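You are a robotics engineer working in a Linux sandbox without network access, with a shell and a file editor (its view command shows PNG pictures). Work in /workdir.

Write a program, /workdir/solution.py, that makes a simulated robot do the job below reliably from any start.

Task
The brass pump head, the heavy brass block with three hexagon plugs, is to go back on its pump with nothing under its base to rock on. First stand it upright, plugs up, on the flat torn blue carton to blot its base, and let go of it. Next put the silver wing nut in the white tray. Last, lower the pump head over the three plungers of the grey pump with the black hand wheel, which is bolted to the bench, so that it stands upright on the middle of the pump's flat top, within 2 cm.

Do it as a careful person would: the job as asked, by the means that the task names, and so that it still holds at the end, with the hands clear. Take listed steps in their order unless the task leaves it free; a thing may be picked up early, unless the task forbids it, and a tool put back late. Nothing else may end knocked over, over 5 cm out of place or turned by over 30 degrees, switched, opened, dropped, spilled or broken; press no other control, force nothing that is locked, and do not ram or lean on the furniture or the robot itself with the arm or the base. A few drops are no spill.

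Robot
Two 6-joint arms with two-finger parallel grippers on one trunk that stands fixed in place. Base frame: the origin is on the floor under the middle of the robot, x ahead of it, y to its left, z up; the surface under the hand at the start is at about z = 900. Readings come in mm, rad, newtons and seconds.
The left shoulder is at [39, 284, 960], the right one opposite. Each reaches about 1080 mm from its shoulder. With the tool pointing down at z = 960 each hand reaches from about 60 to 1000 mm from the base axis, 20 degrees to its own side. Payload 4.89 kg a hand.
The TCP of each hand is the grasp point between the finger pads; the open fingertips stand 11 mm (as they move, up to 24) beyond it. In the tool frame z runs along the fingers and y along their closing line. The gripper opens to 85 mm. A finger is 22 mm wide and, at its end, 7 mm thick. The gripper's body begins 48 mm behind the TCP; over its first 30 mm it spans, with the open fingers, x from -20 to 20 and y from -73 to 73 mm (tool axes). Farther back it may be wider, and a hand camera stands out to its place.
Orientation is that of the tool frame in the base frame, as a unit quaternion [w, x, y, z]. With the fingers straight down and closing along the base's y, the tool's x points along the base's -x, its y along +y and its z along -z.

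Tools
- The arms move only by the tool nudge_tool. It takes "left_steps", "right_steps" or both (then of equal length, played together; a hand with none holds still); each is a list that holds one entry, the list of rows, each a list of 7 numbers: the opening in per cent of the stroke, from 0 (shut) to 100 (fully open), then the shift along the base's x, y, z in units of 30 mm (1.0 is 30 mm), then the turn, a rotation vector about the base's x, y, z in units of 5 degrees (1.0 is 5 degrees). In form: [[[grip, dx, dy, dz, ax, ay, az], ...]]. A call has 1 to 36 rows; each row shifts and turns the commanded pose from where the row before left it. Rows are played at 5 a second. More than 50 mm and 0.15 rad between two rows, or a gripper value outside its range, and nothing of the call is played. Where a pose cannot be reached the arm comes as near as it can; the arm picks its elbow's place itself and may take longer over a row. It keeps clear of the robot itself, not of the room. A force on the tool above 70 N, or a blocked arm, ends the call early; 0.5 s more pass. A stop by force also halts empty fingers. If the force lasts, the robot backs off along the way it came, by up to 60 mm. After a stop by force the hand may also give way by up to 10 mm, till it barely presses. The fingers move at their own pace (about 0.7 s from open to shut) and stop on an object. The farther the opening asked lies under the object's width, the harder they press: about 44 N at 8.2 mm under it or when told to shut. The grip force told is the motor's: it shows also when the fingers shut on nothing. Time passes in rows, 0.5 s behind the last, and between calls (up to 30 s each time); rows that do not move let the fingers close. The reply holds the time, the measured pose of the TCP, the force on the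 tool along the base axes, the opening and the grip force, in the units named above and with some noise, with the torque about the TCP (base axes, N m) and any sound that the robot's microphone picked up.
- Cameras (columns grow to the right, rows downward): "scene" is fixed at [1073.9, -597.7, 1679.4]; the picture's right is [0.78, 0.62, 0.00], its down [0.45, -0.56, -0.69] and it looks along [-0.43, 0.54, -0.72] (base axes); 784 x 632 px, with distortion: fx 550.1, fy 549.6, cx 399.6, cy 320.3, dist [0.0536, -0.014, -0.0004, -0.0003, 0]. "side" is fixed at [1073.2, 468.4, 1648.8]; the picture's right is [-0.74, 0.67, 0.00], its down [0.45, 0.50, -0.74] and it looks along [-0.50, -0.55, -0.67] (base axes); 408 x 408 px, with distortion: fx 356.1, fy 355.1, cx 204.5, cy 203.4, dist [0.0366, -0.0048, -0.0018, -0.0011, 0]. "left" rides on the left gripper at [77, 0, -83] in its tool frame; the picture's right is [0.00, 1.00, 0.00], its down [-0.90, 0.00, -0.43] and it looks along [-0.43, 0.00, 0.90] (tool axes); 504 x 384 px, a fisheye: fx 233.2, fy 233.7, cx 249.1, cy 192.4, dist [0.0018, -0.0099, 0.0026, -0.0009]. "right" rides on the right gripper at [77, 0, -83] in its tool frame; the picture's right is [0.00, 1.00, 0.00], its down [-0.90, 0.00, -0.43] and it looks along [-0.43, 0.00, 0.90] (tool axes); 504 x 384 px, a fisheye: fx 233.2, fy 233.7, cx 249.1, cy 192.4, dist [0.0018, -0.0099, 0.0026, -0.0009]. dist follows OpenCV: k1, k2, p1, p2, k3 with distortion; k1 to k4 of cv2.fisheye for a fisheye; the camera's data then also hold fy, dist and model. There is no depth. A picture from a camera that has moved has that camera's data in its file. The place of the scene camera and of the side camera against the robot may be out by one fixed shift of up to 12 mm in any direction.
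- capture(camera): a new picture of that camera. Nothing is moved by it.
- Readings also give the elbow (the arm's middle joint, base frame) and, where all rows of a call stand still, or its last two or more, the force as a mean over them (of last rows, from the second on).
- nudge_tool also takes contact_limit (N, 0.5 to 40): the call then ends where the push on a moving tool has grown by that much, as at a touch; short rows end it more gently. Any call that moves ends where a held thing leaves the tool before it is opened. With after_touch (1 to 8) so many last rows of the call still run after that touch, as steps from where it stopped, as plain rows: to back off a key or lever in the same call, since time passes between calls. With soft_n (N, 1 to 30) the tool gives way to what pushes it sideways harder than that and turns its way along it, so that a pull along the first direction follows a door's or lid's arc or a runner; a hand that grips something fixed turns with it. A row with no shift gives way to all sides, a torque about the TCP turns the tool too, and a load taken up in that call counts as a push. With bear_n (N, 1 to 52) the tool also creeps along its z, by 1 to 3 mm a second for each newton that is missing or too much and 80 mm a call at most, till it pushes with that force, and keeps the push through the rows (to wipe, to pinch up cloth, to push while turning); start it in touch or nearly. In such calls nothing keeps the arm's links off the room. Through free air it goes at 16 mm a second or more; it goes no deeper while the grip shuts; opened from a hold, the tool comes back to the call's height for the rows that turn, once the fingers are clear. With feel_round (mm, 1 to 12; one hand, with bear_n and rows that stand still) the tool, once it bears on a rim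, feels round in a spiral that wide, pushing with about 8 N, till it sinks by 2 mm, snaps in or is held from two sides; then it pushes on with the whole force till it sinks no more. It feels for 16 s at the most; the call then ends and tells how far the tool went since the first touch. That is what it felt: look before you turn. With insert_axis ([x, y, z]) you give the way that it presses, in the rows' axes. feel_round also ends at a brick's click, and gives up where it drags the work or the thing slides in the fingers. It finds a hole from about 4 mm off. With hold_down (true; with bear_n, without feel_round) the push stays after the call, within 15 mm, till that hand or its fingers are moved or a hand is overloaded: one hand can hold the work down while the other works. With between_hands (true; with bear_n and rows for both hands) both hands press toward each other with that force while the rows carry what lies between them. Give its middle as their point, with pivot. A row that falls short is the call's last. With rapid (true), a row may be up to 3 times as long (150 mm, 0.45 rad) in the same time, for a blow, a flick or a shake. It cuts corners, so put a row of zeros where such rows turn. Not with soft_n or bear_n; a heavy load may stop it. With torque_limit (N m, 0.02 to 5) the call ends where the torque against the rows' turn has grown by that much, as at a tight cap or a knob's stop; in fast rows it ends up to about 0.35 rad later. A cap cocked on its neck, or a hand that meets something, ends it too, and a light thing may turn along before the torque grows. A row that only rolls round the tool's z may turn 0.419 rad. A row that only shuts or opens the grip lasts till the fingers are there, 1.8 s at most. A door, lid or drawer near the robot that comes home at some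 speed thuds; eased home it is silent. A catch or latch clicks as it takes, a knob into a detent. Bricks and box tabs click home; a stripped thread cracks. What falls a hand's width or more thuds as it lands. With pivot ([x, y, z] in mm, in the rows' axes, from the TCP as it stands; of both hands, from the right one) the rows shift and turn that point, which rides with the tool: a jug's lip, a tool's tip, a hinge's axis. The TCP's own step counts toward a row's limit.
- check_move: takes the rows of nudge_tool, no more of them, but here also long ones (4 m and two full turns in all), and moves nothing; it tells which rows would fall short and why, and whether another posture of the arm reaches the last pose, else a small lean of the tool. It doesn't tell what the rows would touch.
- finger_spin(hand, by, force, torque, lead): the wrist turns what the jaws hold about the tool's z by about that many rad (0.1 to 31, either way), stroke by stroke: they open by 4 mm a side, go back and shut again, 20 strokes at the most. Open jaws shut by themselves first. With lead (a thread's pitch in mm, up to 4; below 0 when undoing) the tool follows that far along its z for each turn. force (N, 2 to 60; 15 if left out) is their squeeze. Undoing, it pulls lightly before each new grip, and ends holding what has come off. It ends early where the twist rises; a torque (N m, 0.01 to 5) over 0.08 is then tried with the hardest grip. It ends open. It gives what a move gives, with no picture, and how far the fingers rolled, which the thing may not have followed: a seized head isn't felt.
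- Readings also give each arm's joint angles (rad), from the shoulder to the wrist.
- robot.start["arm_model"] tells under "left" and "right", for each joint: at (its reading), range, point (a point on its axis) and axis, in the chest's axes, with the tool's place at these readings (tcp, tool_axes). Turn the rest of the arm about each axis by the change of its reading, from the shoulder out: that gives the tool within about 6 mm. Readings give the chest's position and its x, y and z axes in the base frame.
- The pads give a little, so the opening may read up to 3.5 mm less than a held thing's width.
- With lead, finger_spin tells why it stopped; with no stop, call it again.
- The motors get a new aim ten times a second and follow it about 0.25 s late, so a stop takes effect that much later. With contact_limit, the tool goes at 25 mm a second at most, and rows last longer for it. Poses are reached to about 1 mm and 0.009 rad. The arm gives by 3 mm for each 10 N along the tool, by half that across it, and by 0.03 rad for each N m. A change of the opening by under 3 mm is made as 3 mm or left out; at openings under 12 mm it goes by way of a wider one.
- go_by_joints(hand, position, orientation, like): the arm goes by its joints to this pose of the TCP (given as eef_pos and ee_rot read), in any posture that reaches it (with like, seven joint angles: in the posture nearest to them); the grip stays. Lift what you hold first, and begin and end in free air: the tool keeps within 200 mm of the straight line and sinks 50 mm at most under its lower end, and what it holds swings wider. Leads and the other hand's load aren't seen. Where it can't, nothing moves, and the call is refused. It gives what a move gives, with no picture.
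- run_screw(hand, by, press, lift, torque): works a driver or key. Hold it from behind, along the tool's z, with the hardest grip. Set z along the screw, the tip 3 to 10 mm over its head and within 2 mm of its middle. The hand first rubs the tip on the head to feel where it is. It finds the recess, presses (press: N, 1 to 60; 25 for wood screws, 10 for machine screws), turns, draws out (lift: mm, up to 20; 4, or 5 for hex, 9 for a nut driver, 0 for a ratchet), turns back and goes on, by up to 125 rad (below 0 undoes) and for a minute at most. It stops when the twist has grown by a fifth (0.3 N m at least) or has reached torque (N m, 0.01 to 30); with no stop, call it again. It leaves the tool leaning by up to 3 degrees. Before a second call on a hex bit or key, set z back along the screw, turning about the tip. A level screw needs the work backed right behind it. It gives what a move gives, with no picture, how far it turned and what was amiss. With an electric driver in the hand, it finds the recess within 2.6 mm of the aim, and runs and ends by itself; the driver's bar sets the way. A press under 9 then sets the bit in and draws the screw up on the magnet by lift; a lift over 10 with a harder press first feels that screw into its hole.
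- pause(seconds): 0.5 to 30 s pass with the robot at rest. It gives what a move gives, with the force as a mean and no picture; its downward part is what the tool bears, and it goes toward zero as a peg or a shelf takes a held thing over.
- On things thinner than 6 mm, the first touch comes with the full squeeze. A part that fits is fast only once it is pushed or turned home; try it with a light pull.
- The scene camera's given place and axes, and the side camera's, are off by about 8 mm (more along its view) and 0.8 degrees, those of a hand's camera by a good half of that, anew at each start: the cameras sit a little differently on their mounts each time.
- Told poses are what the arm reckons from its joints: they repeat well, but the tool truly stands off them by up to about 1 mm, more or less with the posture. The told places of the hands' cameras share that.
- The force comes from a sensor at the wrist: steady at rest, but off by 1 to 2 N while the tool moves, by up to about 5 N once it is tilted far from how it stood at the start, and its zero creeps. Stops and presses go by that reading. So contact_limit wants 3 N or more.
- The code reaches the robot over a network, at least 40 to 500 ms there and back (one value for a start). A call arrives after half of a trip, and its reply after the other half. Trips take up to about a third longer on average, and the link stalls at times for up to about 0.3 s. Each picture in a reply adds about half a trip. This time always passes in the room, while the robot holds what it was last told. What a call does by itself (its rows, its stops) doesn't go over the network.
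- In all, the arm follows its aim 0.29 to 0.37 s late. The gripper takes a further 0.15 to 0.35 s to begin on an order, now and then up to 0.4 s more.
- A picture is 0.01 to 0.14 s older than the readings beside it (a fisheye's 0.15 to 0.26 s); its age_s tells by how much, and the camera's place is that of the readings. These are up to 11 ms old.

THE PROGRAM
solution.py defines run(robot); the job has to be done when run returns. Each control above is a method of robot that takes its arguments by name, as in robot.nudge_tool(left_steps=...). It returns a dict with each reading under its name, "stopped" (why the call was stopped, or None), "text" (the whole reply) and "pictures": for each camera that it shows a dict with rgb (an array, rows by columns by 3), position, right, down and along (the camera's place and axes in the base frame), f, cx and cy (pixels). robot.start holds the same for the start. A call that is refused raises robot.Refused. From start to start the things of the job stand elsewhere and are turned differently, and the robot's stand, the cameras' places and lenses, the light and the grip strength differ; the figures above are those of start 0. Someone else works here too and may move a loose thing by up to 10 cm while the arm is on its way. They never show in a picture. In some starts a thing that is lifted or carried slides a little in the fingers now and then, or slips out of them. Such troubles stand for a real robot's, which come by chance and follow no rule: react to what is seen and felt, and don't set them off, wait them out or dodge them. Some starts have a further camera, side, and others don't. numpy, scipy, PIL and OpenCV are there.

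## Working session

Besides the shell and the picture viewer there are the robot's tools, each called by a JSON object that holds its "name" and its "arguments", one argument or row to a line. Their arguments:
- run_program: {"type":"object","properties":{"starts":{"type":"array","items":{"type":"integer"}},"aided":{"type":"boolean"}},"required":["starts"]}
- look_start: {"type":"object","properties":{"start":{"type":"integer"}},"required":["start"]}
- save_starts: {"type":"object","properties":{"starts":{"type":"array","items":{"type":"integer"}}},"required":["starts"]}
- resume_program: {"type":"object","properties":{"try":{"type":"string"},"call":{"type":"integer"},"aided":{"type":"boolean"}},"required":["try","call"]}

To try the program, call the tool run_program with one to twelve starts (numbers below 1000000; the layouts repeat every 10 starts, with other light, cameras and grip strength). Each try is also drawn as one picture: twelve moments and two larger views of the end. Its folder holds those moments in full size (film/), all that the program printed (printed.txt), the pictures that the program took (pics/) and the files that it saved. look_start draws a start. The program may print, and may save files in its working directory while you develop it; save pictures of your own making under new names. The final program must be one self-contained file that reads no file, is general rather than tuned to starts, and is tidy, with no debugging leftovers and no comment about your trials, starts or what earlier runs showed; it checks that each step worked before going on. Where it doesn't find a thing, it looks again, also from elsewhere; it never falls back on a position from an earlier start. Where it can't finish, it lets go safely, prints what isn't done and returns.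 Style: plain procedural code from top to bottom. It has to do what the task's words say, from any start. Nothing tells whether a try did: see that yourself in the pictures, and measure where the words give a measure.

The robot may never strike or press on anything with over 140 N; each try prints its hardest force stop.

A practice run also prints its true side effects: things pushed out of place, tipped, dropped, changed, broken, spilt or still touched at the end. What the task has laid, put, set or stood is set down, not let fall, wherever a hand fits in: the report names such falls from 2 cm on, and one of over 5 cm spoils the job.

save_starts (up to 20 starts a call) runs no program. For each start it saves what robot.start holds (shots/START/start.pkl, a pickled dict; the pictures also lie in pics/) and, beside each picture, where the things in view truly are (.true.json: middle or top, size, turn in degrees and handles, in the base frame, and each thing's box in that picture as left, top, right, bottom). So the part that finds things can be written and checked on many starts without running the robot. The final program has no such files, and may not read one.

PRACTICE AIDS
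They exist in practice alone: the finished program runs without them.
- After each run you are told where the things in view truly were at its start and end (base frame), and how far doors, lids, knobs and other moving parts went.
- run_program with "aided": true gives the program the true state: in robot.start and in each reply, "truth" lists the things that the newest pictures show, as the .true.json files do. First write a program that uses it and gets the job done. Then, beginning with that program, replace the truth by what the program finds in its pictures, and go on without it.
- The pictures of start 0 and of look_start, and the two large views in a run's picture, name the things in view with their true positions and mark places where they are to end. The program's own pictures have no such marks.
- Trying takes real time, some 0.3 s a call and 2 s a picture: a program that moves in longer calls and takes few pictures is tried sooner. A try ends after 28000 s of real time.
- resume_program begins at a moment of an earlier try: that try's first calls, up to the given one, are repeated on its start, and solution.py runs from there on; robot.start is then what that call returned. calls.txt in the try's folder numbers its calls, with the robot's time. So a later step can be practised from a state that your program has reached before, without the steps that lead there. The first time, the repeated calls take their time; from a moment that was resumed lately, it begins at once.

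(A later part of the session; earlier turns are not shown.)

{"name": "run_program", "arguments": {
  "starts": [300,301,302,303,304,305,306,307,308,309]
}}

```text
start 300: the program ran to its end; ended at 347 s after 130 calls; force stops 0; side effects: none; picture: runs/028_start300/film.png
truly, at the start (base frame, mm): brass pump head middle [550.0, 150.0, 924.0], turned -90.0 degrees; torn carton middle [860.0, -331.0, 908.0], turned -4.0 degrees; wing nut middle [799.0, 107.0, 992.0], turned -90.0 degrees; white sorting tray middle [425.0, -48.0, 909.0], turned -169.0 degrees; pump deck top [790.0, 160.0, 982.0], turned -90.0 degrees; valve plug middle [550.0, 180.0, 951.0], turned -90.0 degrees; valve plug middle [550.0, 150.0, 951.0], turned -90.0 degrees; valve plug middle [550.0, 120.0, 951.0], turned -90.0 degrees; left pump plunger middle [790.0, 190.0, 987.0], slid to -0.0 (shut -4.0, open 4.0); worn oil seal middle [790.0, 190.0, 984.0], turned -90.0 degrees; middle pump plunger middle [790.0, 160.0, 991.0], slid to 3.5 (shut -4.0, open 4.0); worn oil seal middle [790.0, 160.0, 984.0], turned -40.0 degrees; pump hand wheel middle [790.0, 246.0, 948.0], turned to 0.0 degrees (shut 0.0, open 360.0); worn oil seal middle [790.0, 130.0, 984.0], turned 10.0 degrees; right pump plunger middle [790.0, 130.0, 984.0], slid to -3.5 (shut -4.0, open 4.0); hex key middle [680.0, 35.0, 902.0], turned -10.0 degrees
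truly, at the end (base frame, mm): brass pump head middle [790.0, 160.0, 1006.0], turned -90.0 degrees; torn carton middle [860.0, -331.0, 908.0], turned -4.0 degrees; wing nut middle [426.0, -48.0, 914.0], turned -52.0 degrees; white sorting tray middle [425.0, -48.0, 909.0], turned -169.0 degrees; pump deck top [790.0, 160.0, 982.0], turned -90.0 degrees; shop rag middle [449.0, 679.0, 914.0], its own corners [[465.0, 745.0, 901.0], [487.0, 596.0, 903.0], [424.0, 612.0, 917.0], [423.0, 714.0, 901.0]], 42% lying open
truly, parts that move: left pump plunger slides from -4 (shut) to 4 (open) mm: -0 at the start, -0 to -0 on the way, -0 at the end; middle pump plunger slides from -4 (shut) to 4 (open) mm: 3.5 at the start, 3.5 to 3.5 on the way, 3.5 at the end; pump hand wheel turns from 0 (shut) to 360 (open) degrees: 0 at the start, 0 to 0 on the way, 0 at the end; right pump plunger slides from -4 (shut) to 4 (open) mm: -3.5 at the start, -3.5 to -3.5 on the way, -3.5 at the end; torn carton flap turns from 0 (shut) to 120 (open) degrees: 2.4 at the start, 2.4 to 2.7 on the way, 2.4 at the end
Done: blotting the pump head on the carton
Done: putting the wing nut in the tray
The pump head slipped out of the fingers.
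The pump head slipped out of the fingers.
Done: seating the pump head on the pump
Done: taking the hands clear

start 301: the program ran to its end; ended at 278 s after 98 calls; force stops 0; side effects: none; picture: runs/028_start301/film.png
truly, at the start (base frame, mm): brass pump head middle [450.0, 150.0, 924.0], turned -90.0 degrees; torn carton middle [771.0, -218.0, 907.0], turned -49.0 degrees; wing nut middle [699.0, 107.0, 992.0], turned -90.0 degrees; white sorting tray middle [469.0, -294.0, 909.0], turned 144.0 degrees; pump deck top [690.0, 160.0, 982.0], turned -90.0 degrees; valve plug middle [450.0, 180.0, 951.0], turned -90.0 degrees; valve plug middle [450.0, 150.0, 951.0], turned -90.0 degrees; valve plug middle [450.0, 120.0, 951.0], turned -90.0 degrees; middle pump plunger middle [690.0, 160.0, 991.0], slid to 3.5 (shut -4.0, open 4.0); left pump plunger middle [690.0, 190.0, 987.0], slid to -0.0 (shut -4.0, open 4.0); worn oil seal middle [690.0, 190.0, 984.0], turned -90.0 degrees; worn oil seal middle [690.0, 160.0, 984.0], turned -40.0 degrees; worn oil seal middle [690.0, 130.0, 984.0], turned 10.0 degrees; right pump plunger middle [690.0, 130.0, 984.0], slid to -3.5 (shut -4.0, open 4.0); pump hand wheel middle [690.0, 246.0, 948.0], turned to 0.0 degrees (shut 0.0, open 360.0); hex key middle [580.0, 35.0, 902.0], turned -10.0 degrees
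truly, at the end (base frame, mm): brass pump head middle [690.0, 161.0, 1006.0], turned -90.0 degrees; torn carton middle [772.0, -217.0, 907.0], turned -49.0 degrees; wing nut middle [469.0, -294.0, 914.0], turned -163.0 degrees; white sorting tray middle [469.0, -294.0, 909.0], turned 144.0 degrees; pump deck top [690.0, 160.0, 982.0], turned -90.0 degrees; shop rag middle [349.0, 679.0, 914.0], its own corners [[365.0, 745.0, 901.0], [387.0, 596.0, 903.0], [324.0, 612.0, 917.0], [323.0, 714.0, 901.0]], 42% lying open; seal carrier middle [650.0, -450.0, 906.0], turned -70.0 degrees; steel dip cup middle [705.0, -600.0, 925.0], turned -90.0 degrees; nail brush middle [720.0, 560.0, 917.0], turned -80.0 degrees
truly, parts that move: middle pump plunger slides from -4 (shut) to 4 (open) mm: 3.5 at the start, 3.5 to 3.5 on the way, 3.5 at the end; left pump plunger slides from -4 (shut) to 4 (open) mm: -0 at the start, -0 to -0 on the way, -0 at the end; right pump plunger slides from -4 (shut) to 4 (open) mm: -3.5 at the start, -3.5 to -3.5 on the way, -3.5 at the end; pump hand wheel turns from 0 (shut) to 360 (open) degrees: 0 at the start, 0 to 0 on the way, 0 at the end; torn carton flap turns from 0 (shut) to 120 (open) degrees: -0 at the start, -4.3 to -0 on the way, -4.2 at the end
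Done: blotting the pump head on the carton
Done: putting the wing nut in the tray
Done: seating the pump head on the pump
Done: taking the hands clear

start 302: the program ran to its end; ended at 301 s after 106 calls; force stops 0; side effects: none; picture: runs/028_start302/film.png
truly, at the start (base frame, mm): brass pump head middle [500.0, 200.0, 924.0], turned -90.0 degrees; torn carton middle [882.0, -265.0, 907.0], turned -172.0 degrees; wing nut middle [749.0, 157.0, 992.0], turned -90.0 degrees; white sorting tray middle [418.0, -19.0, 909.0], turned -85.0 degrees; pump deck top [740.0, 210.0, 982.0], turned -90.0 degrees; valve plug middle [500.0, 230.0, 951.0], turned -90.0 degrees; valve plug middle [500.0, 200.0, 951.0], turned -90.0 degrees; valve plug middle [500.0, 170.0, 951.0], turned -90.0 degrees; middle pump plunger middle [740.0, 210.0, 991.0], slid to 3.5 (shut -4.0, open 4.0); left pump plunger middle [740.0, 240.0, 987.0], slid to -0.0 (shut -4.0, open 4.0); worn oil seal middle [740.0, 240.0, 984.0], turned -90.0 degrees; worn oil seal middle [740.0, 210.0, 984.0], turned -40.0 degrees; worn oil seal middle [740.0, 180.0, 984.0], turned 10.0 degrees; right pump plunger middle [740.0, 180.0, 984.0], slid to -3.5 (shut -4.0, open 4.0); pump hand wheel middle [740.0, 296.0, 948.0], turned to 0.0 degrees (shut 0.0, open 360.0); hex key middle [630.0, 85.0, 902.0], turned -10.0 degrees
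truly, at the end (base frame, mm): brass pump head middle [740.0, 210.0, 1006.0], turned -90.0 degrees; torn carton middle [883.0, -265.0, 907.0], turned -172.0 degrees; wing nut middle [418.0, -19.0, 914.0], turned -49.0 degrees; white sorting tray middle [418.0, -19.0, 909.0], turned -85.0 degrees; pump deck top [740.0, 210.0, 982.0], turned -90.0 degrees; shop rag middle [399.0, 729.0, 914.0], its own corners [[415.0, 795.0, 901.0], [437.0, 646.0, 903.0], [374.0, 662.0, 917.0], [373.0, 764.0, 901.0]], 42% lying open
truly, parts that move: middle pump plunger slides from -4 (shut) to 4 (open) mm: 3.5 at the start, 3.5 to 3.5 on the way, 3.5 at the end; left pump plunger slides from -4 (shut) to 4 (open) mm: -0 at the start, -0 to -0 on the way, -0 at the end; right pump plunger slides from -4 (shut) to 4 (open) mm: -3.5 at the start, -3.5 to -3.5 on the way, -3.5 at the end; pump hand wheel turns from 0 (shut) to 360 (open) degrees: 0 at the start, 0 to 0 on the way, 0 at the end; torn carton flap turns from 0 (shut) to 120 (open) degrees: -0 at the start, -6.1 to -0 on the way, -6.1 at the end; top right spares cabinet drawer slides from 0 (shut) to 125 (open) mm: 0 at the start, 0 to 0 on the way, 0 at the end; middle right spares cabinet drawer slides from 0 (shut) to 125 (open) mm: 0 at the start, 0 to 0 on the way, 0 at the end; top third spares cabinet drawer slides from 0 (shut) to 125 (open) mm: 0 at the start, 0 to 0 on the way, 0 at the end
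Done: blotting the pump head on the carton
Done: putting the wing nut in the tray
Done: seating the pump head on the pump
Done: taking the hands clear

start 303: the program ran to its end; ended at 294 s after 109 calls; force stops 0; side effects: none; picture: runs/028_start303/film.png
truly, at the start (base frame, mm): brass pump head middle [500.0, 200.0, 924.0], turned -90.0 degrees; torn carton middle [899.0, -273.0, 907.0], turned -134.0 degrees; wing nut middle [749.0, 157.0, 992.0], turned -90.0 degrees; white sorting tray middle [542.0, -224.0, 909.0], turned -178.0 degrees; pump deck top [740.0, 210.0, 982.0], turned -90.0 degrees; valve plug middle [500.0, 170.0, 951.0], turned -90.0 degrees; valve plug middle [500.0, 200.0, 951.0], turned -90.0 degrees; valve plug middle [500.0, 230.0, 951.0], turned -90.0 degrees; water seal middle [630.0, -231.0, 902.0], turned 10.0 degrees; scuffed brass spacer middle [651.0, -200.0, 904.0], turned -70.0 degrees; water seal middle [649.0, -242.0, 902.0], turned -50.0 degrees; large o-ring middle [619.0, -86.0, 901.0], turned 20.0 degrees; large o-ring middle [627.0, -63.0, 902.0], turned -70.0 degrees; oil seal middle [670.0, -173.0, 902.0], turned -90.0 degrees; clean brass spacer middle [678.0, -227.0, 904.0], turned -12.0 degrees; large o-ring middle [636.0, -65.0, 901.0], turned 0.0 degrees
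truly, at the end (base frame, mm): brass pump head middle [740.0, 210.0, 1006.0], turned -90.0 degrees; torn carton middle [900.0, -274.0, 907.0], turned -134.0 degrees; wing nut middle [541.0, -224.0, 914.0], turned -54.0 degrees; white sorting tray middle [542.0, -224.0, 909.0], turned -178.0 degrees; pump deck top [740.0, 210.0, 982.0], turned -90.0 degrees; shop rag middle [399.0, 729.0, 914.0], its own corners [[415.0, 795.0, 901.0], [437.0, 646.0, 903.0], [374.0, 662.0, 917.0], [373.0, 764.0, 901.0]], 42% lying open
truly, parts that move: middle pump plunger slides from -4 (shut) to 4 (open) mm: 3.5 at the start, 3.5 to 3.5 on the way, 3.5 at the end; left pump plunger slides from -4 (shut) to 4 (open) mm: -0 at the start, -0 to -0 on the way, -0 at the end; right pump plunger slides from -4 (shut) to 4 (open) mm: -3.5 at the start, -3.5 to -3.5 on the way, -3.5 at the end; pump hand wheel turns from 0 (shut) to 360 (open) degrees: 0 at the start, 0 to 0 on the way, 0 at the end; torn carton flap turns from 0 (shut) to 120 (open) degrees: -0 at the start, -6.1 to -0 on the way, -6.1 at the end; top right spares cabinet drawer slides from 0 (shut) to 125 (open) mm: 0 at the start, 0 to 0 on the way, 0 at the end; middle right spares cabinet drawer slides from 0 (shut) to 125 (open) mm: 0 at the start, 0 to 0 on the way, 0 at the end; top third spares cabinet drawer slides from 0 (shut) to 125 (open) mm: 0 at the start, 0 to 0 on the way, 0 at the end
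Done: blotting the pump head on the carton
Done: putting the wing nut in the tray
Done: seating the pump head on the pump
Done: taking the hands clear

start 304: the program ran to its end; ended at 363 s after 139 calls; force stops 0; side effects: none; picture: runs/028_start304/film.png
truly, at the start (base frame, mm): brass pump head middle [500.0, 100.0, 924.0], turned -90.0 degrees; torn carton middle [823.0, -300.0, 907.0], turned 64.0 degrees; wing nut middle [749.0, 57.0, 992.0], turned -90.0 degrees; white sorting tray middle [517.0, -272.0, 909.0], turned -66.0 degrees; pump deck top [740.0, 110.0, 982.0], turned -90.0 degrees; valve plug middle [500.0, 130.0, 951.0], turned -90.0 degrees; valve plug middle [500.0, 100.0, 951.0], turned -90.0 degrees; valve plug middle [500.0, 70.0, 951.0], turned -90.0 degrees; left pump plunger middle [740.0, 140.0, 987.0], slid to -0.0 (shut -4.0, open 4.0); worn oil seal middle [740.0, 140.0, 984.0], turned -90.0 degrees; middle pump plunger middle [740.0, 110.0, 991.0], slid to 3.5 (shut -4.0, open 4.0); worn oil seal middle [740.0, 110.0, 984.0], turned -40.0 degrees; worn oil seal middle [740.0, 80.0, 984.0], turned 10.0 degrees; right pump plunger middle [740.0, 80.0, 984.0], slid to -3.5 (shut -4.0, open 4.0); pump hand wheel middle [740.0, 196.0, 948.0], turned to 0.0 degrees (shut 0.0, open 360.0); hex key middle [630.0, -15.0, 902.0], turned -10.0 degrees
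truly, at the end (base frame, mm): brass pump head middle [740.0, 111.0, 1006.0], turned -90.0 degrees; torn carton middle [822.0, -300.0, 907.0], turned 64.0 degrees; wing nut middle [518.0, -271.0, 914.0], turned -162.0 degrees; white sorting tray middle [517.0, -272.0, 909.0], turned -66.0 degrees; pump deck top [740.0, 110.0, 982.0], turned -90.0 degrees; shop rag middle [399.0, 629.0, 914.0], its own corners [[415.0, 695.0, 901.0], [437.0, 546.0, 903.0], [374.0, 562.0, 917.0], [373.0, 664.0, 901.0]], 42% lying open; seal carrier middle [700.0, -500.0, 906.0], turned -70.0 degrees
truly, parts that move: left pump plunger slides from -4 (shut) to 4 (open) mm: -0 at the start, -0 to -0 on the way, -0 at the end; middle pump plunger slides from -4 (shut) to 4 (open) mm: 3.5 at the start, 3.5 to 3.5 on the way, 3.5 at the end; right pump plunger slides from -4 (shut) to 4 (open) mm: -3.5 at the start, -3.5 to -3.5 on the way, -3.5 at the end; pump hand wheel turns from 0 (shut) to 360 (open) degrees: 0 at the start, 0 to 0 on the way, 0 at the end; torn carton flap turns from 0 (shut) to 120 (open) degrees: -0 at the start, -6.1 to -0 on the way, -6.1 at the end
The pump head slipped out of the fingers.
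The pump head has slid in the fingers and is set down for a new grip.
The pump head slipped out of the fingers.
The pump head slipped out of the fingers.
Done: blotting the pump head on the carton
Done: putting the wing nut in the tray
Done: seating the pump head on the pump
Done: taking the hands clear

start 305: the program ran to its end; ended at 387 s after 130 calls; force stops 0; side effects: none; picture: runs/028_start305/film.png
truly, at the start (base frame, mm): brass pump head middle [450.0, 100.0, 924.0], turned -90.0 degrees; torn carton middle [858.0, -383.0, 907.0], turned -156.0 degrees; wing nut middle [699.0, 57.0, 992.0], turned -90.0 degrees; white sorting tray middle [424.0, -339.0, 909.0], turned 113.0 degrees; pump deck top [690.0, 110.0, 982.0], turned -90.0 degrees; valve plug middle [450.0, 70.0, 951.0], turned -90.0 degrees; valve plug middle [450.0, 100.0, 951.0], turned -90.0 degrees; valve plug middle [450.0, 130.0, 951.0], turned -90.0 degrees; middle pump plunger middle [690.0, 110.0, 991.0], slid to 3.5 (shut -4.0, open 4.0); worn oil seal middle [690.0, 80.0, 984.0], turned 10.0 degrees; right pump plunger middle [690.0, 80.0, 984.0], slid to -3.5 (shut -4.0, open 4.0); hex key middle [580.0, -15.0, 902.0], turned -10.0 degrees; worn oil seal middle [690.0, 110.0, 984.0], turned -40.0 degrees; left pump plunger middle [690.0, 140.0, 987.0], slid to -0.0 (shut -4.0, open 4.0); worn oil seal middle [690.0, 140.0, 984.0], turned -90.0 degrees; large o-ring middle [569.0, -186.0, 901.0], turned 20.0 degrees
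truly, at the end (base frame, mm): brass pump head middle [690.0, 110.0, 1006.0], turned -90.0 degrees; torn carton middle [859.0, -385.0, 907.0], turned -156.0 degrees; wing nut middle [426.0, -339.0, 914.0], turned -168.0 degrees; white sorting tray middle [424.0, -339.0, 909.0], turned 113.0 degrees; pump deck top [690.0, 110.0, 982.0], turned -90.0 degrees; shop rag middle [349.0, 629.0, 914.0], its own corners [[365.0, 695.0, 901.0], [387.0, 546.0, 903.0], [324.0, 562.0, 917.0], [323.0, 664.0, 901.0]], 42% lying open; seal carrier middle [650.0, -500.0, 906.0], turned -70.0 degrees; water seal middle [580.0, -331.0, 902.0], turned 10.0 degrees; water seal middle [599.0, -342.0, 902.0], turned -50.0 degrees; task lamp button middle [670.0, 705.0, 912.0], slid to -0.0 (shut 0.0, open 3.0); steel dip cup middle [705.0, -650.0, 925.0], turned -90.0 degrees; water seal middle [625.0, -353.0, 902.0], turned -90.0 degrees; nail brush middle [720.0, 510.0, 917.0], turned -80.0 degrees
truly, parts that move: middle pump plunger slides from -4 (shut) to 4 (open) mm: 3.5 at the start, 3.5 to 3.5 on the way, 3.5 at the end; right pump plunger slides from -4 (shut) to 4 (open) mm: -3.5 at the start, -3.5 to -3.5 on the way, -3.5 at the end; left pump plunger slides from -4 (shut) to 4 (open) mm: -0 at the start, -0 to -0 on the way, -0 at the end; pump hand wheel turns from 0 (shut) to 360 (open) degrees: 0 at the start, 0 to 0 on the way, 0 at the end; task lamp button slides from 0 (shut) to 3 (open) mm: -0 at the start, -0 to -0 on the way, -0 at the end; torn carton flap turns from 0 (shut) to 120 (open) degrees: -0 at the start, -6.1 to -0 on the way, -6.1 at the end; top right spares cabinet drawer slides from 0 (shut) to 125 (open) mm: 0 at the start, 0 to 0 on the way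, 0 at the end; middle right spares cabinet drawer slides from 0 (shut) to 125 (open) mm: 0 at the start, 0 to 0 on the way, 0 at the end
The pump head slipped out of the fingers.
The pump head slipped out of the fingers.
Done: blotting the pump head on the carton
Done: putting the wing nut in the tray
Done: seating the pump head on the pump
Done: taking the hands clear

start 306: the program ran to its end; ended at 278 s after 99 calls; force stops 0; side effects: none; picture: runs/028_start306/film.png
truly, at the start (base frame, mm): brass pump head middle [500.0, 200.0, 924.0], turned -90.0 degrees; torn carton middle [892.0, -26.0, 907.0], turned 26.0 degrees; wing nut middle [749.0, 157.0, 992.0], turned -90.0 degrees; white sorting tray middle [541.0, -285.0, 909.0], turned 100.0 degrees; pump deck top [740.0, 210.0, 982.0], turned -90.0 degrees; valve plug middle [500.0, 230.0, 951.0], turned -90.0 degrees; valve plug middle [500.0, 200.0, 951.0], turned -90.0 degrees; valve plug middle [500.0, 170.0, 951.0], turned -90.0 degrees; middle pump plunger middle [740.0, 210.0, 991.0], slid to 3.5 (shut -4.0, open 4.0); left pump plunger middle [740.0, 240.0, 987.0], slid to -0.0 (shut -4.0, open 4.0); large o-ring middle [619.0, -86.0, 901.0], turned 20.0 degrees; worn oil seal middle [740.0, 240.0, 984.0], turned -90.0 degrees; worn oil seal middle [740.0, 210.0, 984.0], turned -40.0 degrees
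truly, at the end (base frame, mm): brass pump head middle [739.0, 209.0, 1006.0], turned -90.0 degrees; torn carton middle [891.0, -26.0, 907.0], turned 26.0 degrees; wing nut middle [541.0, -286.0, 914.0], turned -56.0 degrees; white sorting tray middle [541.0, -285.0, 909.0], turned 100.0 degrees; pump deck top [740.0, 210.0, 982.0], turned -90.0 degrees; shop rag middle [399.0, 729.0, 914.0], its own corners [[415.0, 795.0, 901.0], [437.0, 646.0, 903.0], [374.0, 662.0, 917.0], [373.0, 764.0, 901.0]], 42% lying open
truly, parts that move: middle pump plunger slides from -4 (shut) to 4 (open) mm: 3.5 at the start, 3.5 to 3.5 on the way, 3.5 at the end; left pump plunger slides from -4 (shut) to 4 (open) mm: -0 at the start, -0 to -0 on the way, -0 at the end; right pump plunger slides from -4 (shut) to 4 (open) mm: -3.5 at the start, -3.5 to -3.5 on the way, -3.5 at the end; pump hand wheel turns from 0 (shut) to 360 (open) degrees: 0 at the start, 0 to 0 on the way, 0 at the end; torn carton flap turns from 0 (shut) to 120 (open) degrees: -0 at the start, -6.1 to -0 on the way, -6.1 at the end; middle left spares cabinet drawer slides from 0 (shut) to 125 (open) mm: 0 at the start, 0 to 0 on the way, 0 at the end; top left spares cabinet drawer slides from 0 (shut) to 125 (open) mm: 0 at the start, 0 to 0 on the way, 0 at the end; middle second spares cabinet drawer slides from 0 (shut) to 125 (open) mm: 0 at the start, 0 to 0 on the way, 0 at the end
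Done: blotting the pump head on the carton
Done: putting the wing nut in the tray
Done: seating the pump head on the pump
Done: taking the hands clear

start 307: the program ran to its end; ended at 293 s after 111 calls; force stops 0; side effects: none; picture: runs/028_start307/film.png
truly, at the start (base frame, mm): brass pump head middle [450.0, 200.0, 924.0], turned -90.0 degrees; torn carton middle [859.0, 37.0, 907.0], turned 11.0 degrees; wing nut middle [686.0, 163.0, 992.0], turned -3.0 degrees; white sorting tray middle [361.0, -50.0, 909.0], turned -73.0 degrees; pump deck top [690.0, 210.0, 982.0], turned -90.0 degrees; valve plug middle [450.0, 230.0, 951.0], turned -90.0 degrees; valve plug middle [450.0, 200.0, 951.0], turned -90.0 degrees; valve plug middle [450.0, 170.0, 951.0], turned -90.0 degrees; left pump plunger middle [690.0, 240.0, 987.0], slid to -0.0 (shut -4.0, open 4.0); middle pump plunger middle [690.0, 210.0, 991.0], slid to 3.5 (shut -4.0, open 4.0); worn oil seal middle [690.0, 240.0, 984.0], turned -90.0 degrees; worn oil seal middle [690.0, 210.0, 984.0], turned -40.0 degrees; worn oil seal middle [690.0, 180.0, 984.0], turned 10.0 degrees; right pump plunger middle [690.0, 180.0, 984.0], slid to -3.5 (shut -4.0, open 4.0); pump hand wheel middle [690.0, 296.0, 948.0], turned to 0.0 degrees (shut 0.0, open 360.0); hex key middle [580.0, 85.0, 902.0], turned -10.0 degrees
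truly, at the end (base frame, mm): brass pump head middle [690.0, 209.0, 1006.0], turned -90.0 degrees; torn carton middle [859.0, 37.0, 907.0], turned 11.0 degrees; wing nut middle [362.0, -51.0, 914.0], turned 32.0 degrees; white sorting tray middle [361.0, -50.0, 909.0], turned -73.0 degrees; pump deck top [690.0, 210.0, 982.0], turned -90.0 degrees; shop rag middle [349.0, 729.0, 914.0], its own corners [[365.0, 795.0, 901.0], [387.0, 646.0, 903.0], [324.0, 662.0, 917.0], [323.0, 764.0, 901.0]], 42% lying open; steel dip cup middle [705.0, -550.0, 925.0], turned -90.0 degrees; seal carrier middle [650.0, -400.0, 906.0], turned -70.0 degrees; nail brush middle [720.0, 610.0, 917.0], turned -80.0 degrees
truly, parts that move: left pump plunger slides from -4 (shut) to 4 (open) mm: -0 at the start, -0 to -0 on the way, -0 at the end; middle pump plunger slides from -4 (shut) to 4 (open) mm: 3.5 at the start, 3.5 to 3.5 on the way, 3.5 at the end; right pump plunger slides from -4 (shut) to 4 (open) mm: -3.5 at the start, -3.5 to -3.5 on the way, -3.5 at the end; pump hand wheel turns from 0 (shut) to 360 (open) degrees: 0 at the start, 0 to 0 on the way, 0 at the end; torn carton flap turns from 0 (shut) to 120 (open) degrees: -0 at the start, -6 to -0 on the way, -6 at the end; middle left spares cabinet drawer slides from 0 (shut) to 125 (open) mm: 0 at the start, 0 to 0 on the way, 0 at the end; top left spares cabinet drawer slides from 0 (shut) to 125 (open) mm: 0 at the start, 0 to 0 on the way, 0 at the end; bottom left spares cabinet drawer slides from 0 (shut) to 125 (open) mm: 0 at the start, 0 to 0 on the way, 0 at the end
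The pump head slipped out of the fingers.
Done: blotting the pump head on the carton
Done: putting the wing nut in the tray
Done: seating the pump head on the pump
Done: taking the hands clear

start 308: the program ran to its end; ended at 306 s after 100 calls; force stops 0; side effects: none; picture: runs/028_start308/film.png
truly, at the start (base frame, mm): brass pump head middle [500.0, 150.0, 924.0], turned -90.0 degrees; torn carton middle [865.0, -219.0, 907.0], turned -154.0 degrees; wing nut middle [749.0, 107.0, 992.0], turned -90.0 degrees; white sorting tray middle [515.0, -186.0, 909.0], turned 16.0 degrees; pump deck top [740.0, 160.0, 982.0], turned -90.0 degrees; valve plug middle [500.0, 150.0, 951.0], turned -90.0 degrees; valve plug middle [500.0, 180.0, 951.0], turned -90.0 degrees; valve plug middle [500.0, 120.0, 951.0], turned -90.0 degrees; large o-ring middle [619.0, -136.0, 901.0], turned 20.0 degrees; large o-ring middle [627.0, -113.0, 902.0], turned -70.0 degrees; large o-ring middle [636.0, -115.0, 901.0], turned 0.0 degrees; scuffed brass spacer middle [652.0, -249.0, 904.0], turned -70.0 degrees; water seal middle [630.0, -281.0, 902.0], turned 10.0 degrees; back-up washer middle [671.0, -133.0, 901.0], turned -90.0 degrees; back-up washer middle [679.0, -134.0, 902.0], turned -73.0 degrees; oil seal middle [670.0, -223.0, 902.0], turned -90.0 degrees
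truly, at the end (base frame, mm): brass pump head middle [740.0, 160.0, 1006.0], turned -90.0 degrees; torn carton middle [865.0, -220.0, 907.0], turned -154.0 degrees; wing nut middle [516.0, -187.0, 914.0], turned -53.0 degrees; white sorting tray middle [515.0, -186.0, 909.0], turned 16.0 degrees; pump deck top [740.0, 160.0, 982.0], turned -90.0 degrees; shop rag middle [399.0, 679.0, 914.0], its own corners [[415.0, 745.0, 901.0], [437.0, 596.0, 903.0], [374.0, 612.0, 917.0], [373.0, 714.0, 901.0]], 42% lying open; seal carrier middle [700.0, -450.0, 906.0], turned -70.0 degrees
truly, parts that move: left pump plunger slides from -4 (shut) to 4 (open) mm: -0 at the start, -0 to -0 on the way, -0 at the end; middle pump plunger slides from -4 (shut) to 4 (open) mm: 3.5 at the start, 3.5 to 3.5 on the way, 3.5 at the end; right pump plunger slides from -4 (shut) to 4 (open) mm: -3.5 at the start, -3.5 to -3.5 on the way, -3.5 at the end; pump hand wheel turns from 0 (shut) to 360 (open) degrees: 0 at the start, 0 to 0 on the way, 0 at the end; torn carton flap turns from 0 (shut) to 120 (open) degrees: -0 at the start, -6.1 to -0 on the way, -6.1 at the end
Done: blotting the pump head on the carton
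Done: putting the wing nut in the tray
Done: seating the pump head on the pump
Done: taking the hands clear

start 309: the program ran to its end; ended at 291 s after 101 calls; force stops 0; side effects: none; picture: runs/028_start309/film.png
truly, at the start (base frame, mm): brass pump head middle [550.0, 100.0, 924.0], turned -90.0 degrees; torn carton middle [878.0, -352.0, 907.0], turned -36.0 degrees; wing nut middle [799.0, 57.0, 992.0], turned -90.0 degrees; white sorting tray middle [588.0, -358.0, 909.0], turned 99.0 degrees; pump deck top [790.0, 110.0, 982.0], turned -90.0 degrees; valve plug middle [550.0, 100.0, 951.0], turned -90.0 degrees; valve plug middle [550.0, 70.0, 951.0], turned -90.0 degrees; valve plug middle [550.0, 130.0, 951.0], turned -90.0 degrees; hex key middle [680.0, -15.0, 902.0], turned -10.0 degrees; middle pump plunger middle [790.0, 110.0, 991.0], slid to 3.5 (shut -4.0, open 4.0); large o-ring middle [669.0, -186.0, 901.0], turned 20.0 degrees; worn oil seal middle [790.0, 80.0, 984.0], turned 10.0 degrees; right pump plunger middle [790.0, 80.0, 984.0], slid to -3.5 (shut -4.0, open 4.0); worn oil seal middle [790.0, 110.0, 984.0], turned -40.0 degrees; water seal middle [680.0, -331.0, 902.0], turned 10.0 degrees; left pump plunger middle [790.0, 140.0, 987.0], slid to -0.0 (shut -4.0, open 4.0)
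truly, at the end (base frame, mm): brass pump head middle [790.0, 110.0, 1006.0], turned -90.0 degrees; torn carton middle [878.0, -351.0, 907.0], turned -36.0 degrees; wing nut middle [589.0, -360.0, 914.0], turned -56.0 degrees; white sorting tray middle [588.0, -358.0, 909.0], turned 99.0 degrees; pump deck top [790.0, 110.0, 982.0], turned -90.0 degrees; shop rag middle [449.0, 629.0, 914.0], its own corners [[465.0, 695.0, 901.0], [487.0, 546.0, 903.0], [424.0, 562.0, 917.0], [423.0, 664.0, 901.0]], 42% lying open
truly, parts that move: middle pump plunger slides from -4 (shut) to 4 (open) mm: 3.5 at the start, 3.5 to 3.5 on the way, 3.5 at the end; right pump plunger slides from -4 (shut) to 4 (open) mm: -3.5 at the start, -3.5 to -3.5 on the way, -3.5 at the end; left pump plunger slides from -4 (shut) to 4 (open) mm: -0 at the start, -0 to -0 on the way, -0 at the end; pump hand wheel turns from 0 (shut) to 360 (open) degrees: 0 at the start, 0 to 0 on the way, 0 at the end; torn carton flap turns from 0 (shut) to 120 (open) degrees: -0 at the start, -6.1 to -0 on the way, -6.1 at the end
Done: blotting the pump head on the carton
Done: putting the wing nut in the tray
Done: seating the pump head on the pump
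Done: taking the hands clear
```

View /workdir/runs/028_start304/film.png

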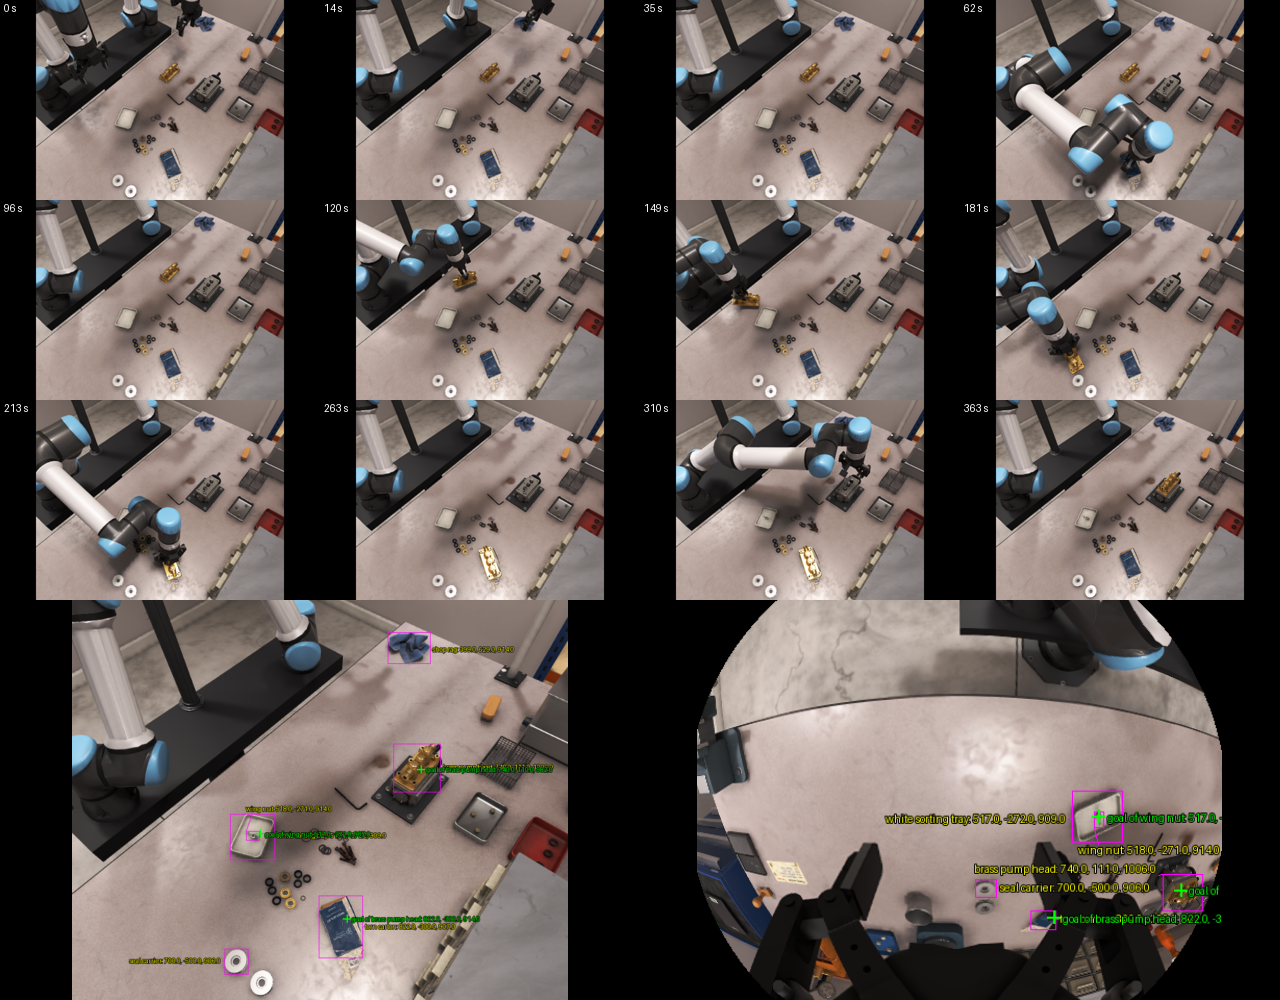

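```bash
cd /workdir && cp solution.py dev/final_v1.py && ls runs/028_start304 runs/028_start304/film | head -40; ls runs/028_start304/pics | wc -l; awk '$1>330' runs/027_start219/log.txt | grep -E "track_head|TRUE brass|follow|pick_|carry_|seated|take_head|plan_head" | cut -c1-150 | head -70
```

```text
runs/028_start304:
calls.txt
film
film.png
pics
printed.txt
solution.py

runs/028_start304/film:
00_0s.png
01_14s.png
02_35s.png
03_62s.png
04_96s.png
05_120s.png
06_149s.png
07_181s.png
08_213s.png
09_263s.png
10_310s.png
11_363s.png
110
 332.3 take_head(((0, <790.2 109.7 981.9 y89.5 t0.0>), (60, <790.2 109.7 981.9 y-90.5 t0.0>))) -> (right, <0.0 0.0 53.0 y180.0 t155.0>, <790.2 109.7 9
 344.3 track_head(view#58, <867.1 -353.1 911.2 y52.2 t3.7>) -> (0.81, <865.9 -352.0 911.9 y52.1 t3.9>) [0.2]
 351.2 track_head(view#59, <865.9 -352.0 911.9 y52.1 t3.9>) -> (0.83, <866.3 -352.5 912.1 y52.0 t4.1>) [0.2]
 356.1    TRUE brass pump head [864.0, -357.0, 943.0] y-126.0 t4
 356.1 track_head(view#60, <866.1 -352.7 925.0 y52.0 t4.1>) -> (0.83, <864.7 -355.3 919.2 y53.3 t3.8>) [0.3]
 356.1 pick_head(right, <0.0 0.0 53.0 y180.0 t155.0>) -> True [0.9]
 359.4    TRUE brass pump head [885.0, -193.0, 969.0] y-116.0 t6
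 359.4 track_head(view#61, <884.7 -193.8 946.0 y63.9 t2.7>) -> (0.82, <885.8 -190.7 944.9 y63.3 t6.3>) [0.4]
 363.6    TRUE brass pump head [903.0, -34.0, 971.0] y-105.0 t6
 363.6 track_head(view#62, <902.6 -34.0 946.3 y74.4 t3.8>) -> (0.82, <903.1 -32.6 947.4 y74.5 t5.3>) [0.4]
 367.4    TRUE brass pump head [803.0, 45.0, 1053.0] y-96.0 t3
 367.4 track_head(view#63, <802.8 45.3 1029.6 y84.1 t2.0>) -> (0.83, <802.8 45.0 1029.6 y83.8 t2.5>) [0.4]
 369.8    TRUE brass pump head [766.0, 95.0, 1053.0] y-90.0 t4
 369.8 track_head(view#64, <766.2 91.3 1030.2 y89.6 t0.4>) -> (0.80, <766.0 95.8 1028.9 y89.3 t4.0>) [0.3]
 369.8 carry_head(right, <790.6 109.6 980.8 y89.5 t0.0>) -> True [1.8]
 371.5    follow right <772.6 104.9 1105.6 y-91.1 t162.4> off 21.5 w 18.7 F [-0.6, 0.2, -10.8] None
 375.6    follow right <779.1 109.9 1081.5 y-91.1 t163.8> off 41.3 w 18.7 F [-1.2, -0.2, -7.1] stopped in row 17 (right hand): the force on the tool c
 377.0    TRUE brass pump head [780.0, 104.0, 1028.0] y-90.0 t2
 377.0 track_head(view#65, <780.5 104.0 1004.0 y89.2 t1.7>) -> (0.76, <780.3 104.4 1004.4 y89.1 t2.3>) [0.3]
 377.0 seated(<780.3 104.4 1004.4 y89.1 t2.3>, <790.6 109.6 980.8 y89.5 t0.0>, 3) -> False [0.0]
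 379.0    follow right <777.7 108.9 1087.0 y-91.1 t163.6> off 5.0 w 18.7 F [-0.8, 0.5, -11.3] None
 379.0    TRUE brass pump head [778.0, 103.0, 1033.0] y-91.0 t3
 379.0 track_head(view#66, <778.9 103.6 1009.7 y89.1 t2.4>) -> (0.76, <779.1 103.6 1009.4 y89.0 t2.5>) [0.3]
 380.5    follow right <778.1 109.1 1086.7 y-91.1 t163.6> off 14.5 w 18.7 F [-0.5, 0.2, -11.0] None
 382.5    follow right <778.7 110.3 1081.3 y-90.8 t164.3> off 41.4 w 18.7 F [-1.7, 0.1, -6.9] stopped in row 7 (right hand): the force on the tool cha
 383.9    TRUE brass pump head [780.0, 104.0, 1028.0] y-90.0 t2
 383.9 track_head(view#67, <780.5 104.2 1003.8 y89.2 t2.0>) -> (0.74, <780.3 104.4 1004.1 y89.0 t2.1>) [0.3]
 383.9 seated(<780.3 104.4 1004.1 y89.0 t2.1>, <790.6 109.6 980.8 y89.5 t0.0>, 3) -> False [0.0]
 385.9    follow right <777.8 109.7 1086.7 y-90.9 t164.1> off 4.8 w 18.7 F [-0.5, 0.0, -11.0] None
 385.9    TRUE brass pump head [779.0, 104.0, 1033.0] y-90.0 t3
 385.9 track_head(view#68, <779.6 103.8 1009.4 y89.0 t2.1>) -> (0.75, <779.7 104.4 1009.4 y89.1 t2.7>) [0.3]
 387.4    follow right <777.7 109.7 1086.6 y-90.9 t164.1> off 15.9 w 18.7 F [-1.0, 0.3, -11.1] None
 389.4    follow right <778.5 110.8 1081.1 y-90.8 t164.8> off 41.9 w 18.7 F [-1.5, 0.1, -6.8] stopped in row 7 (right hand): the force on the tool cha
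 390.9    TRUE brass pump head [780.0, 104.0, 1028.0] y-90.0 t3
 390.9 track_head(view#69, <780.7 104.1 1003.9 y89.0 t2.1>) -> (0.74, <780.2 104.6 1003.9 y89.5 t2.8>) [0.3]
 390.9 seated(<780.2 104.6 1003.9 y89.5 t2.8>, <790.6 109.6 980.8 y89.5 t0.0>, 3) -> False [0.0]
 392.6    follow right <777.7 109.6 1082.7 y-90.8 t164.8> off 8.6 w 18.7 F [-0.5, -0.2, -11.1] None
 392.6    TRUE brass pump head [779.0, 104.0, 1029.0] y-90.0 t4
 392.6 track_head(view#70, <779.2 103.8 1005.4 y89.5 t2.8>) -> (0.74, <779.7 104.5 1005.5 y89.4 t3.5>) [0.4]
 394.2    follow right <777.7 109.6 1082.8 y-90.8 t164.8> off 14.2 w 18.7 F [-0.8, 0.0, -10.8] None
 395.9    follow right <777.9 110.1 1080.9 y-90.8 t165.3> off 41.7 w 18.7 F [-1.3, -0.1, -6.8] stopped in row 5 (right hand): the force on the tool ch
 397.4    TRUE brass pump head [779.0, 104.0, 1028.0] y-90.0 t4
 397.4 track_head(view#71, <780.4 104.3 1003.9 y89.4 t3.1>) -> (0.72, <780.1 104.6 1003.6 y89.5 t3.5>) [0.2]
 397.4 seated(<780.1 104.6 1003.6 y89.5 t3.5>, <790.6 109.6 980.8 y89.5 t0.0>, 3) -> False [0.0]
 398.9    follow right <776.9 110.0 1082.8 y-90.8 t165.2> off 8.3 w 18.7 F [-0.7, 0.0, -11.0] None
 398.9    TRUE brass pump head [778.0, 104.0, 1029.0] y-90.0 t4
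 398.9 track_head(view#72, <778.9 104.6 1005.4 y89.5 t3.5>) -> (0.73, <779.2 104.5 1005.4 y89.4 t3.5>) [0.3]
 400.4    follow right <776.9 110.0 1082.9 y-90.8 t165.2> off 14.5 w 18.7 F [-0.6, 0.2, -10.9] None
 402.1    follow right <776.8 109.9 1081.0 y-90.8 t165.9> off 41.9 w 18.7 F [-1.0, 0.3, -6.2] stopped in row 5 (right hand): the force on the tool cha
 403.5    TRUE brass pump head [779.0, 103.0, 1028.0] y-90.0 t5
 403.5 track_head(view#73, <779.3 102.6 1003.6 y89.4 t2.9>) -> (0.70, <779.8 104.0 1003.6 y89.4 t4.5>) [0.4]
 403.5 seated(<779.8 104.0 1003.6 y89.4 t4.5>, <790.6 109.6 980.8 y89.5 t0.0>, 3) -> False [0.0]
 405.4    follow right <776.1 109.2 1082.9 y-90.9 t165.8> off 8.0 w 18.7 F [-0.6, 0.1, -10.6] None
 405.4    TRUE brass pump head [778.0, 103.0, 1030.0] y-90.0 t5
 405.4 track_head(view#74, <779.2 104.3 1005.5 y89.3 t4.6>) -> (0.72, <779.1 104.4 1005.8 y89.2 t4.5>) [0.2]
 406.7    follow right <776.4 109.1 1082.5 y-90.9 t165.8> off 18.8 w 18.7 F [-0.7, 0.4, -11.0] None
 408.5    follow right <776.3 109.7 1080.6 y-90.9 t166.4> off 43.3 w 18.7 F [-1.8, -0.8, -6.1] stopped in row 5 (right hand): the force on the tool ch
 409.9    TRUE brass pump head [779.0, 103.0, 1027.0] y-91.0 t5
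 409.9 track_head(view#75, <779.7 104.4 1003.7 y89.1 t4.1>) -> (0.76, <780.5 104.8 1003.5 y88.5 t5.4>) [0.3]
 409.9 seated(<780.5 104.8 1003.5 y88.5 t5.4>, <790.6 109.6 980.8 y89.5 t0.0>, 3) -> False [0.0]
 412.0    TRUE brass pump head [778.0, 103.0, 1036.0] y-91.0 t6
 412.0 track_head(view#76, <779.5 104.1 1011.9 y88.4 t5.9>) -> (0.79, <779.5 105.1 1011.8 y88.2 t6.5>) [0.3]
 413.5    follow right <775.1 108.7 1089.2 y-90.8 t165.9> off 30.0 w 18.7 F [-0.9, 0.5, -11.4] None
 413.5 track_head(view#77, <779.6 105.1 1011.8 y88.3 t6.5>) -> (0.79, <779.5 105.1 1011.8 y88.3 t6.5>) [0.4]
 417.5    TRUE brass pump head [674.0, -3.0, 1007.0] y-100.0 t5
 417.5 track_head(view#78, <675.9 -1.9 982.8 y79.4 t5.4>) -> (0.79, <675.6 -2.2 982.8 y79.1 t5.1>) [0.3]
 421.1    TRUE brass pump head [814.0, -68.0, 986.0] y-110.0 t4
 421.1 track_head(view#79, <815.1 -67.6 961.1 y69.9 t4.1>) -> (0.73, <815.2 -67.2 961.7 y69.9 t4.1>) [0.2]
 425.2    TRUE brass pump head [888.0, -194.0, 971.0] y-118.0 t4
 425.2 track_head(view#80, <888.3 -193.7 947.3 y61.0 t3.6>) -> (0.76, <888.8 -192.6 946.3 y61.1 t4.3>) [0.2]
```

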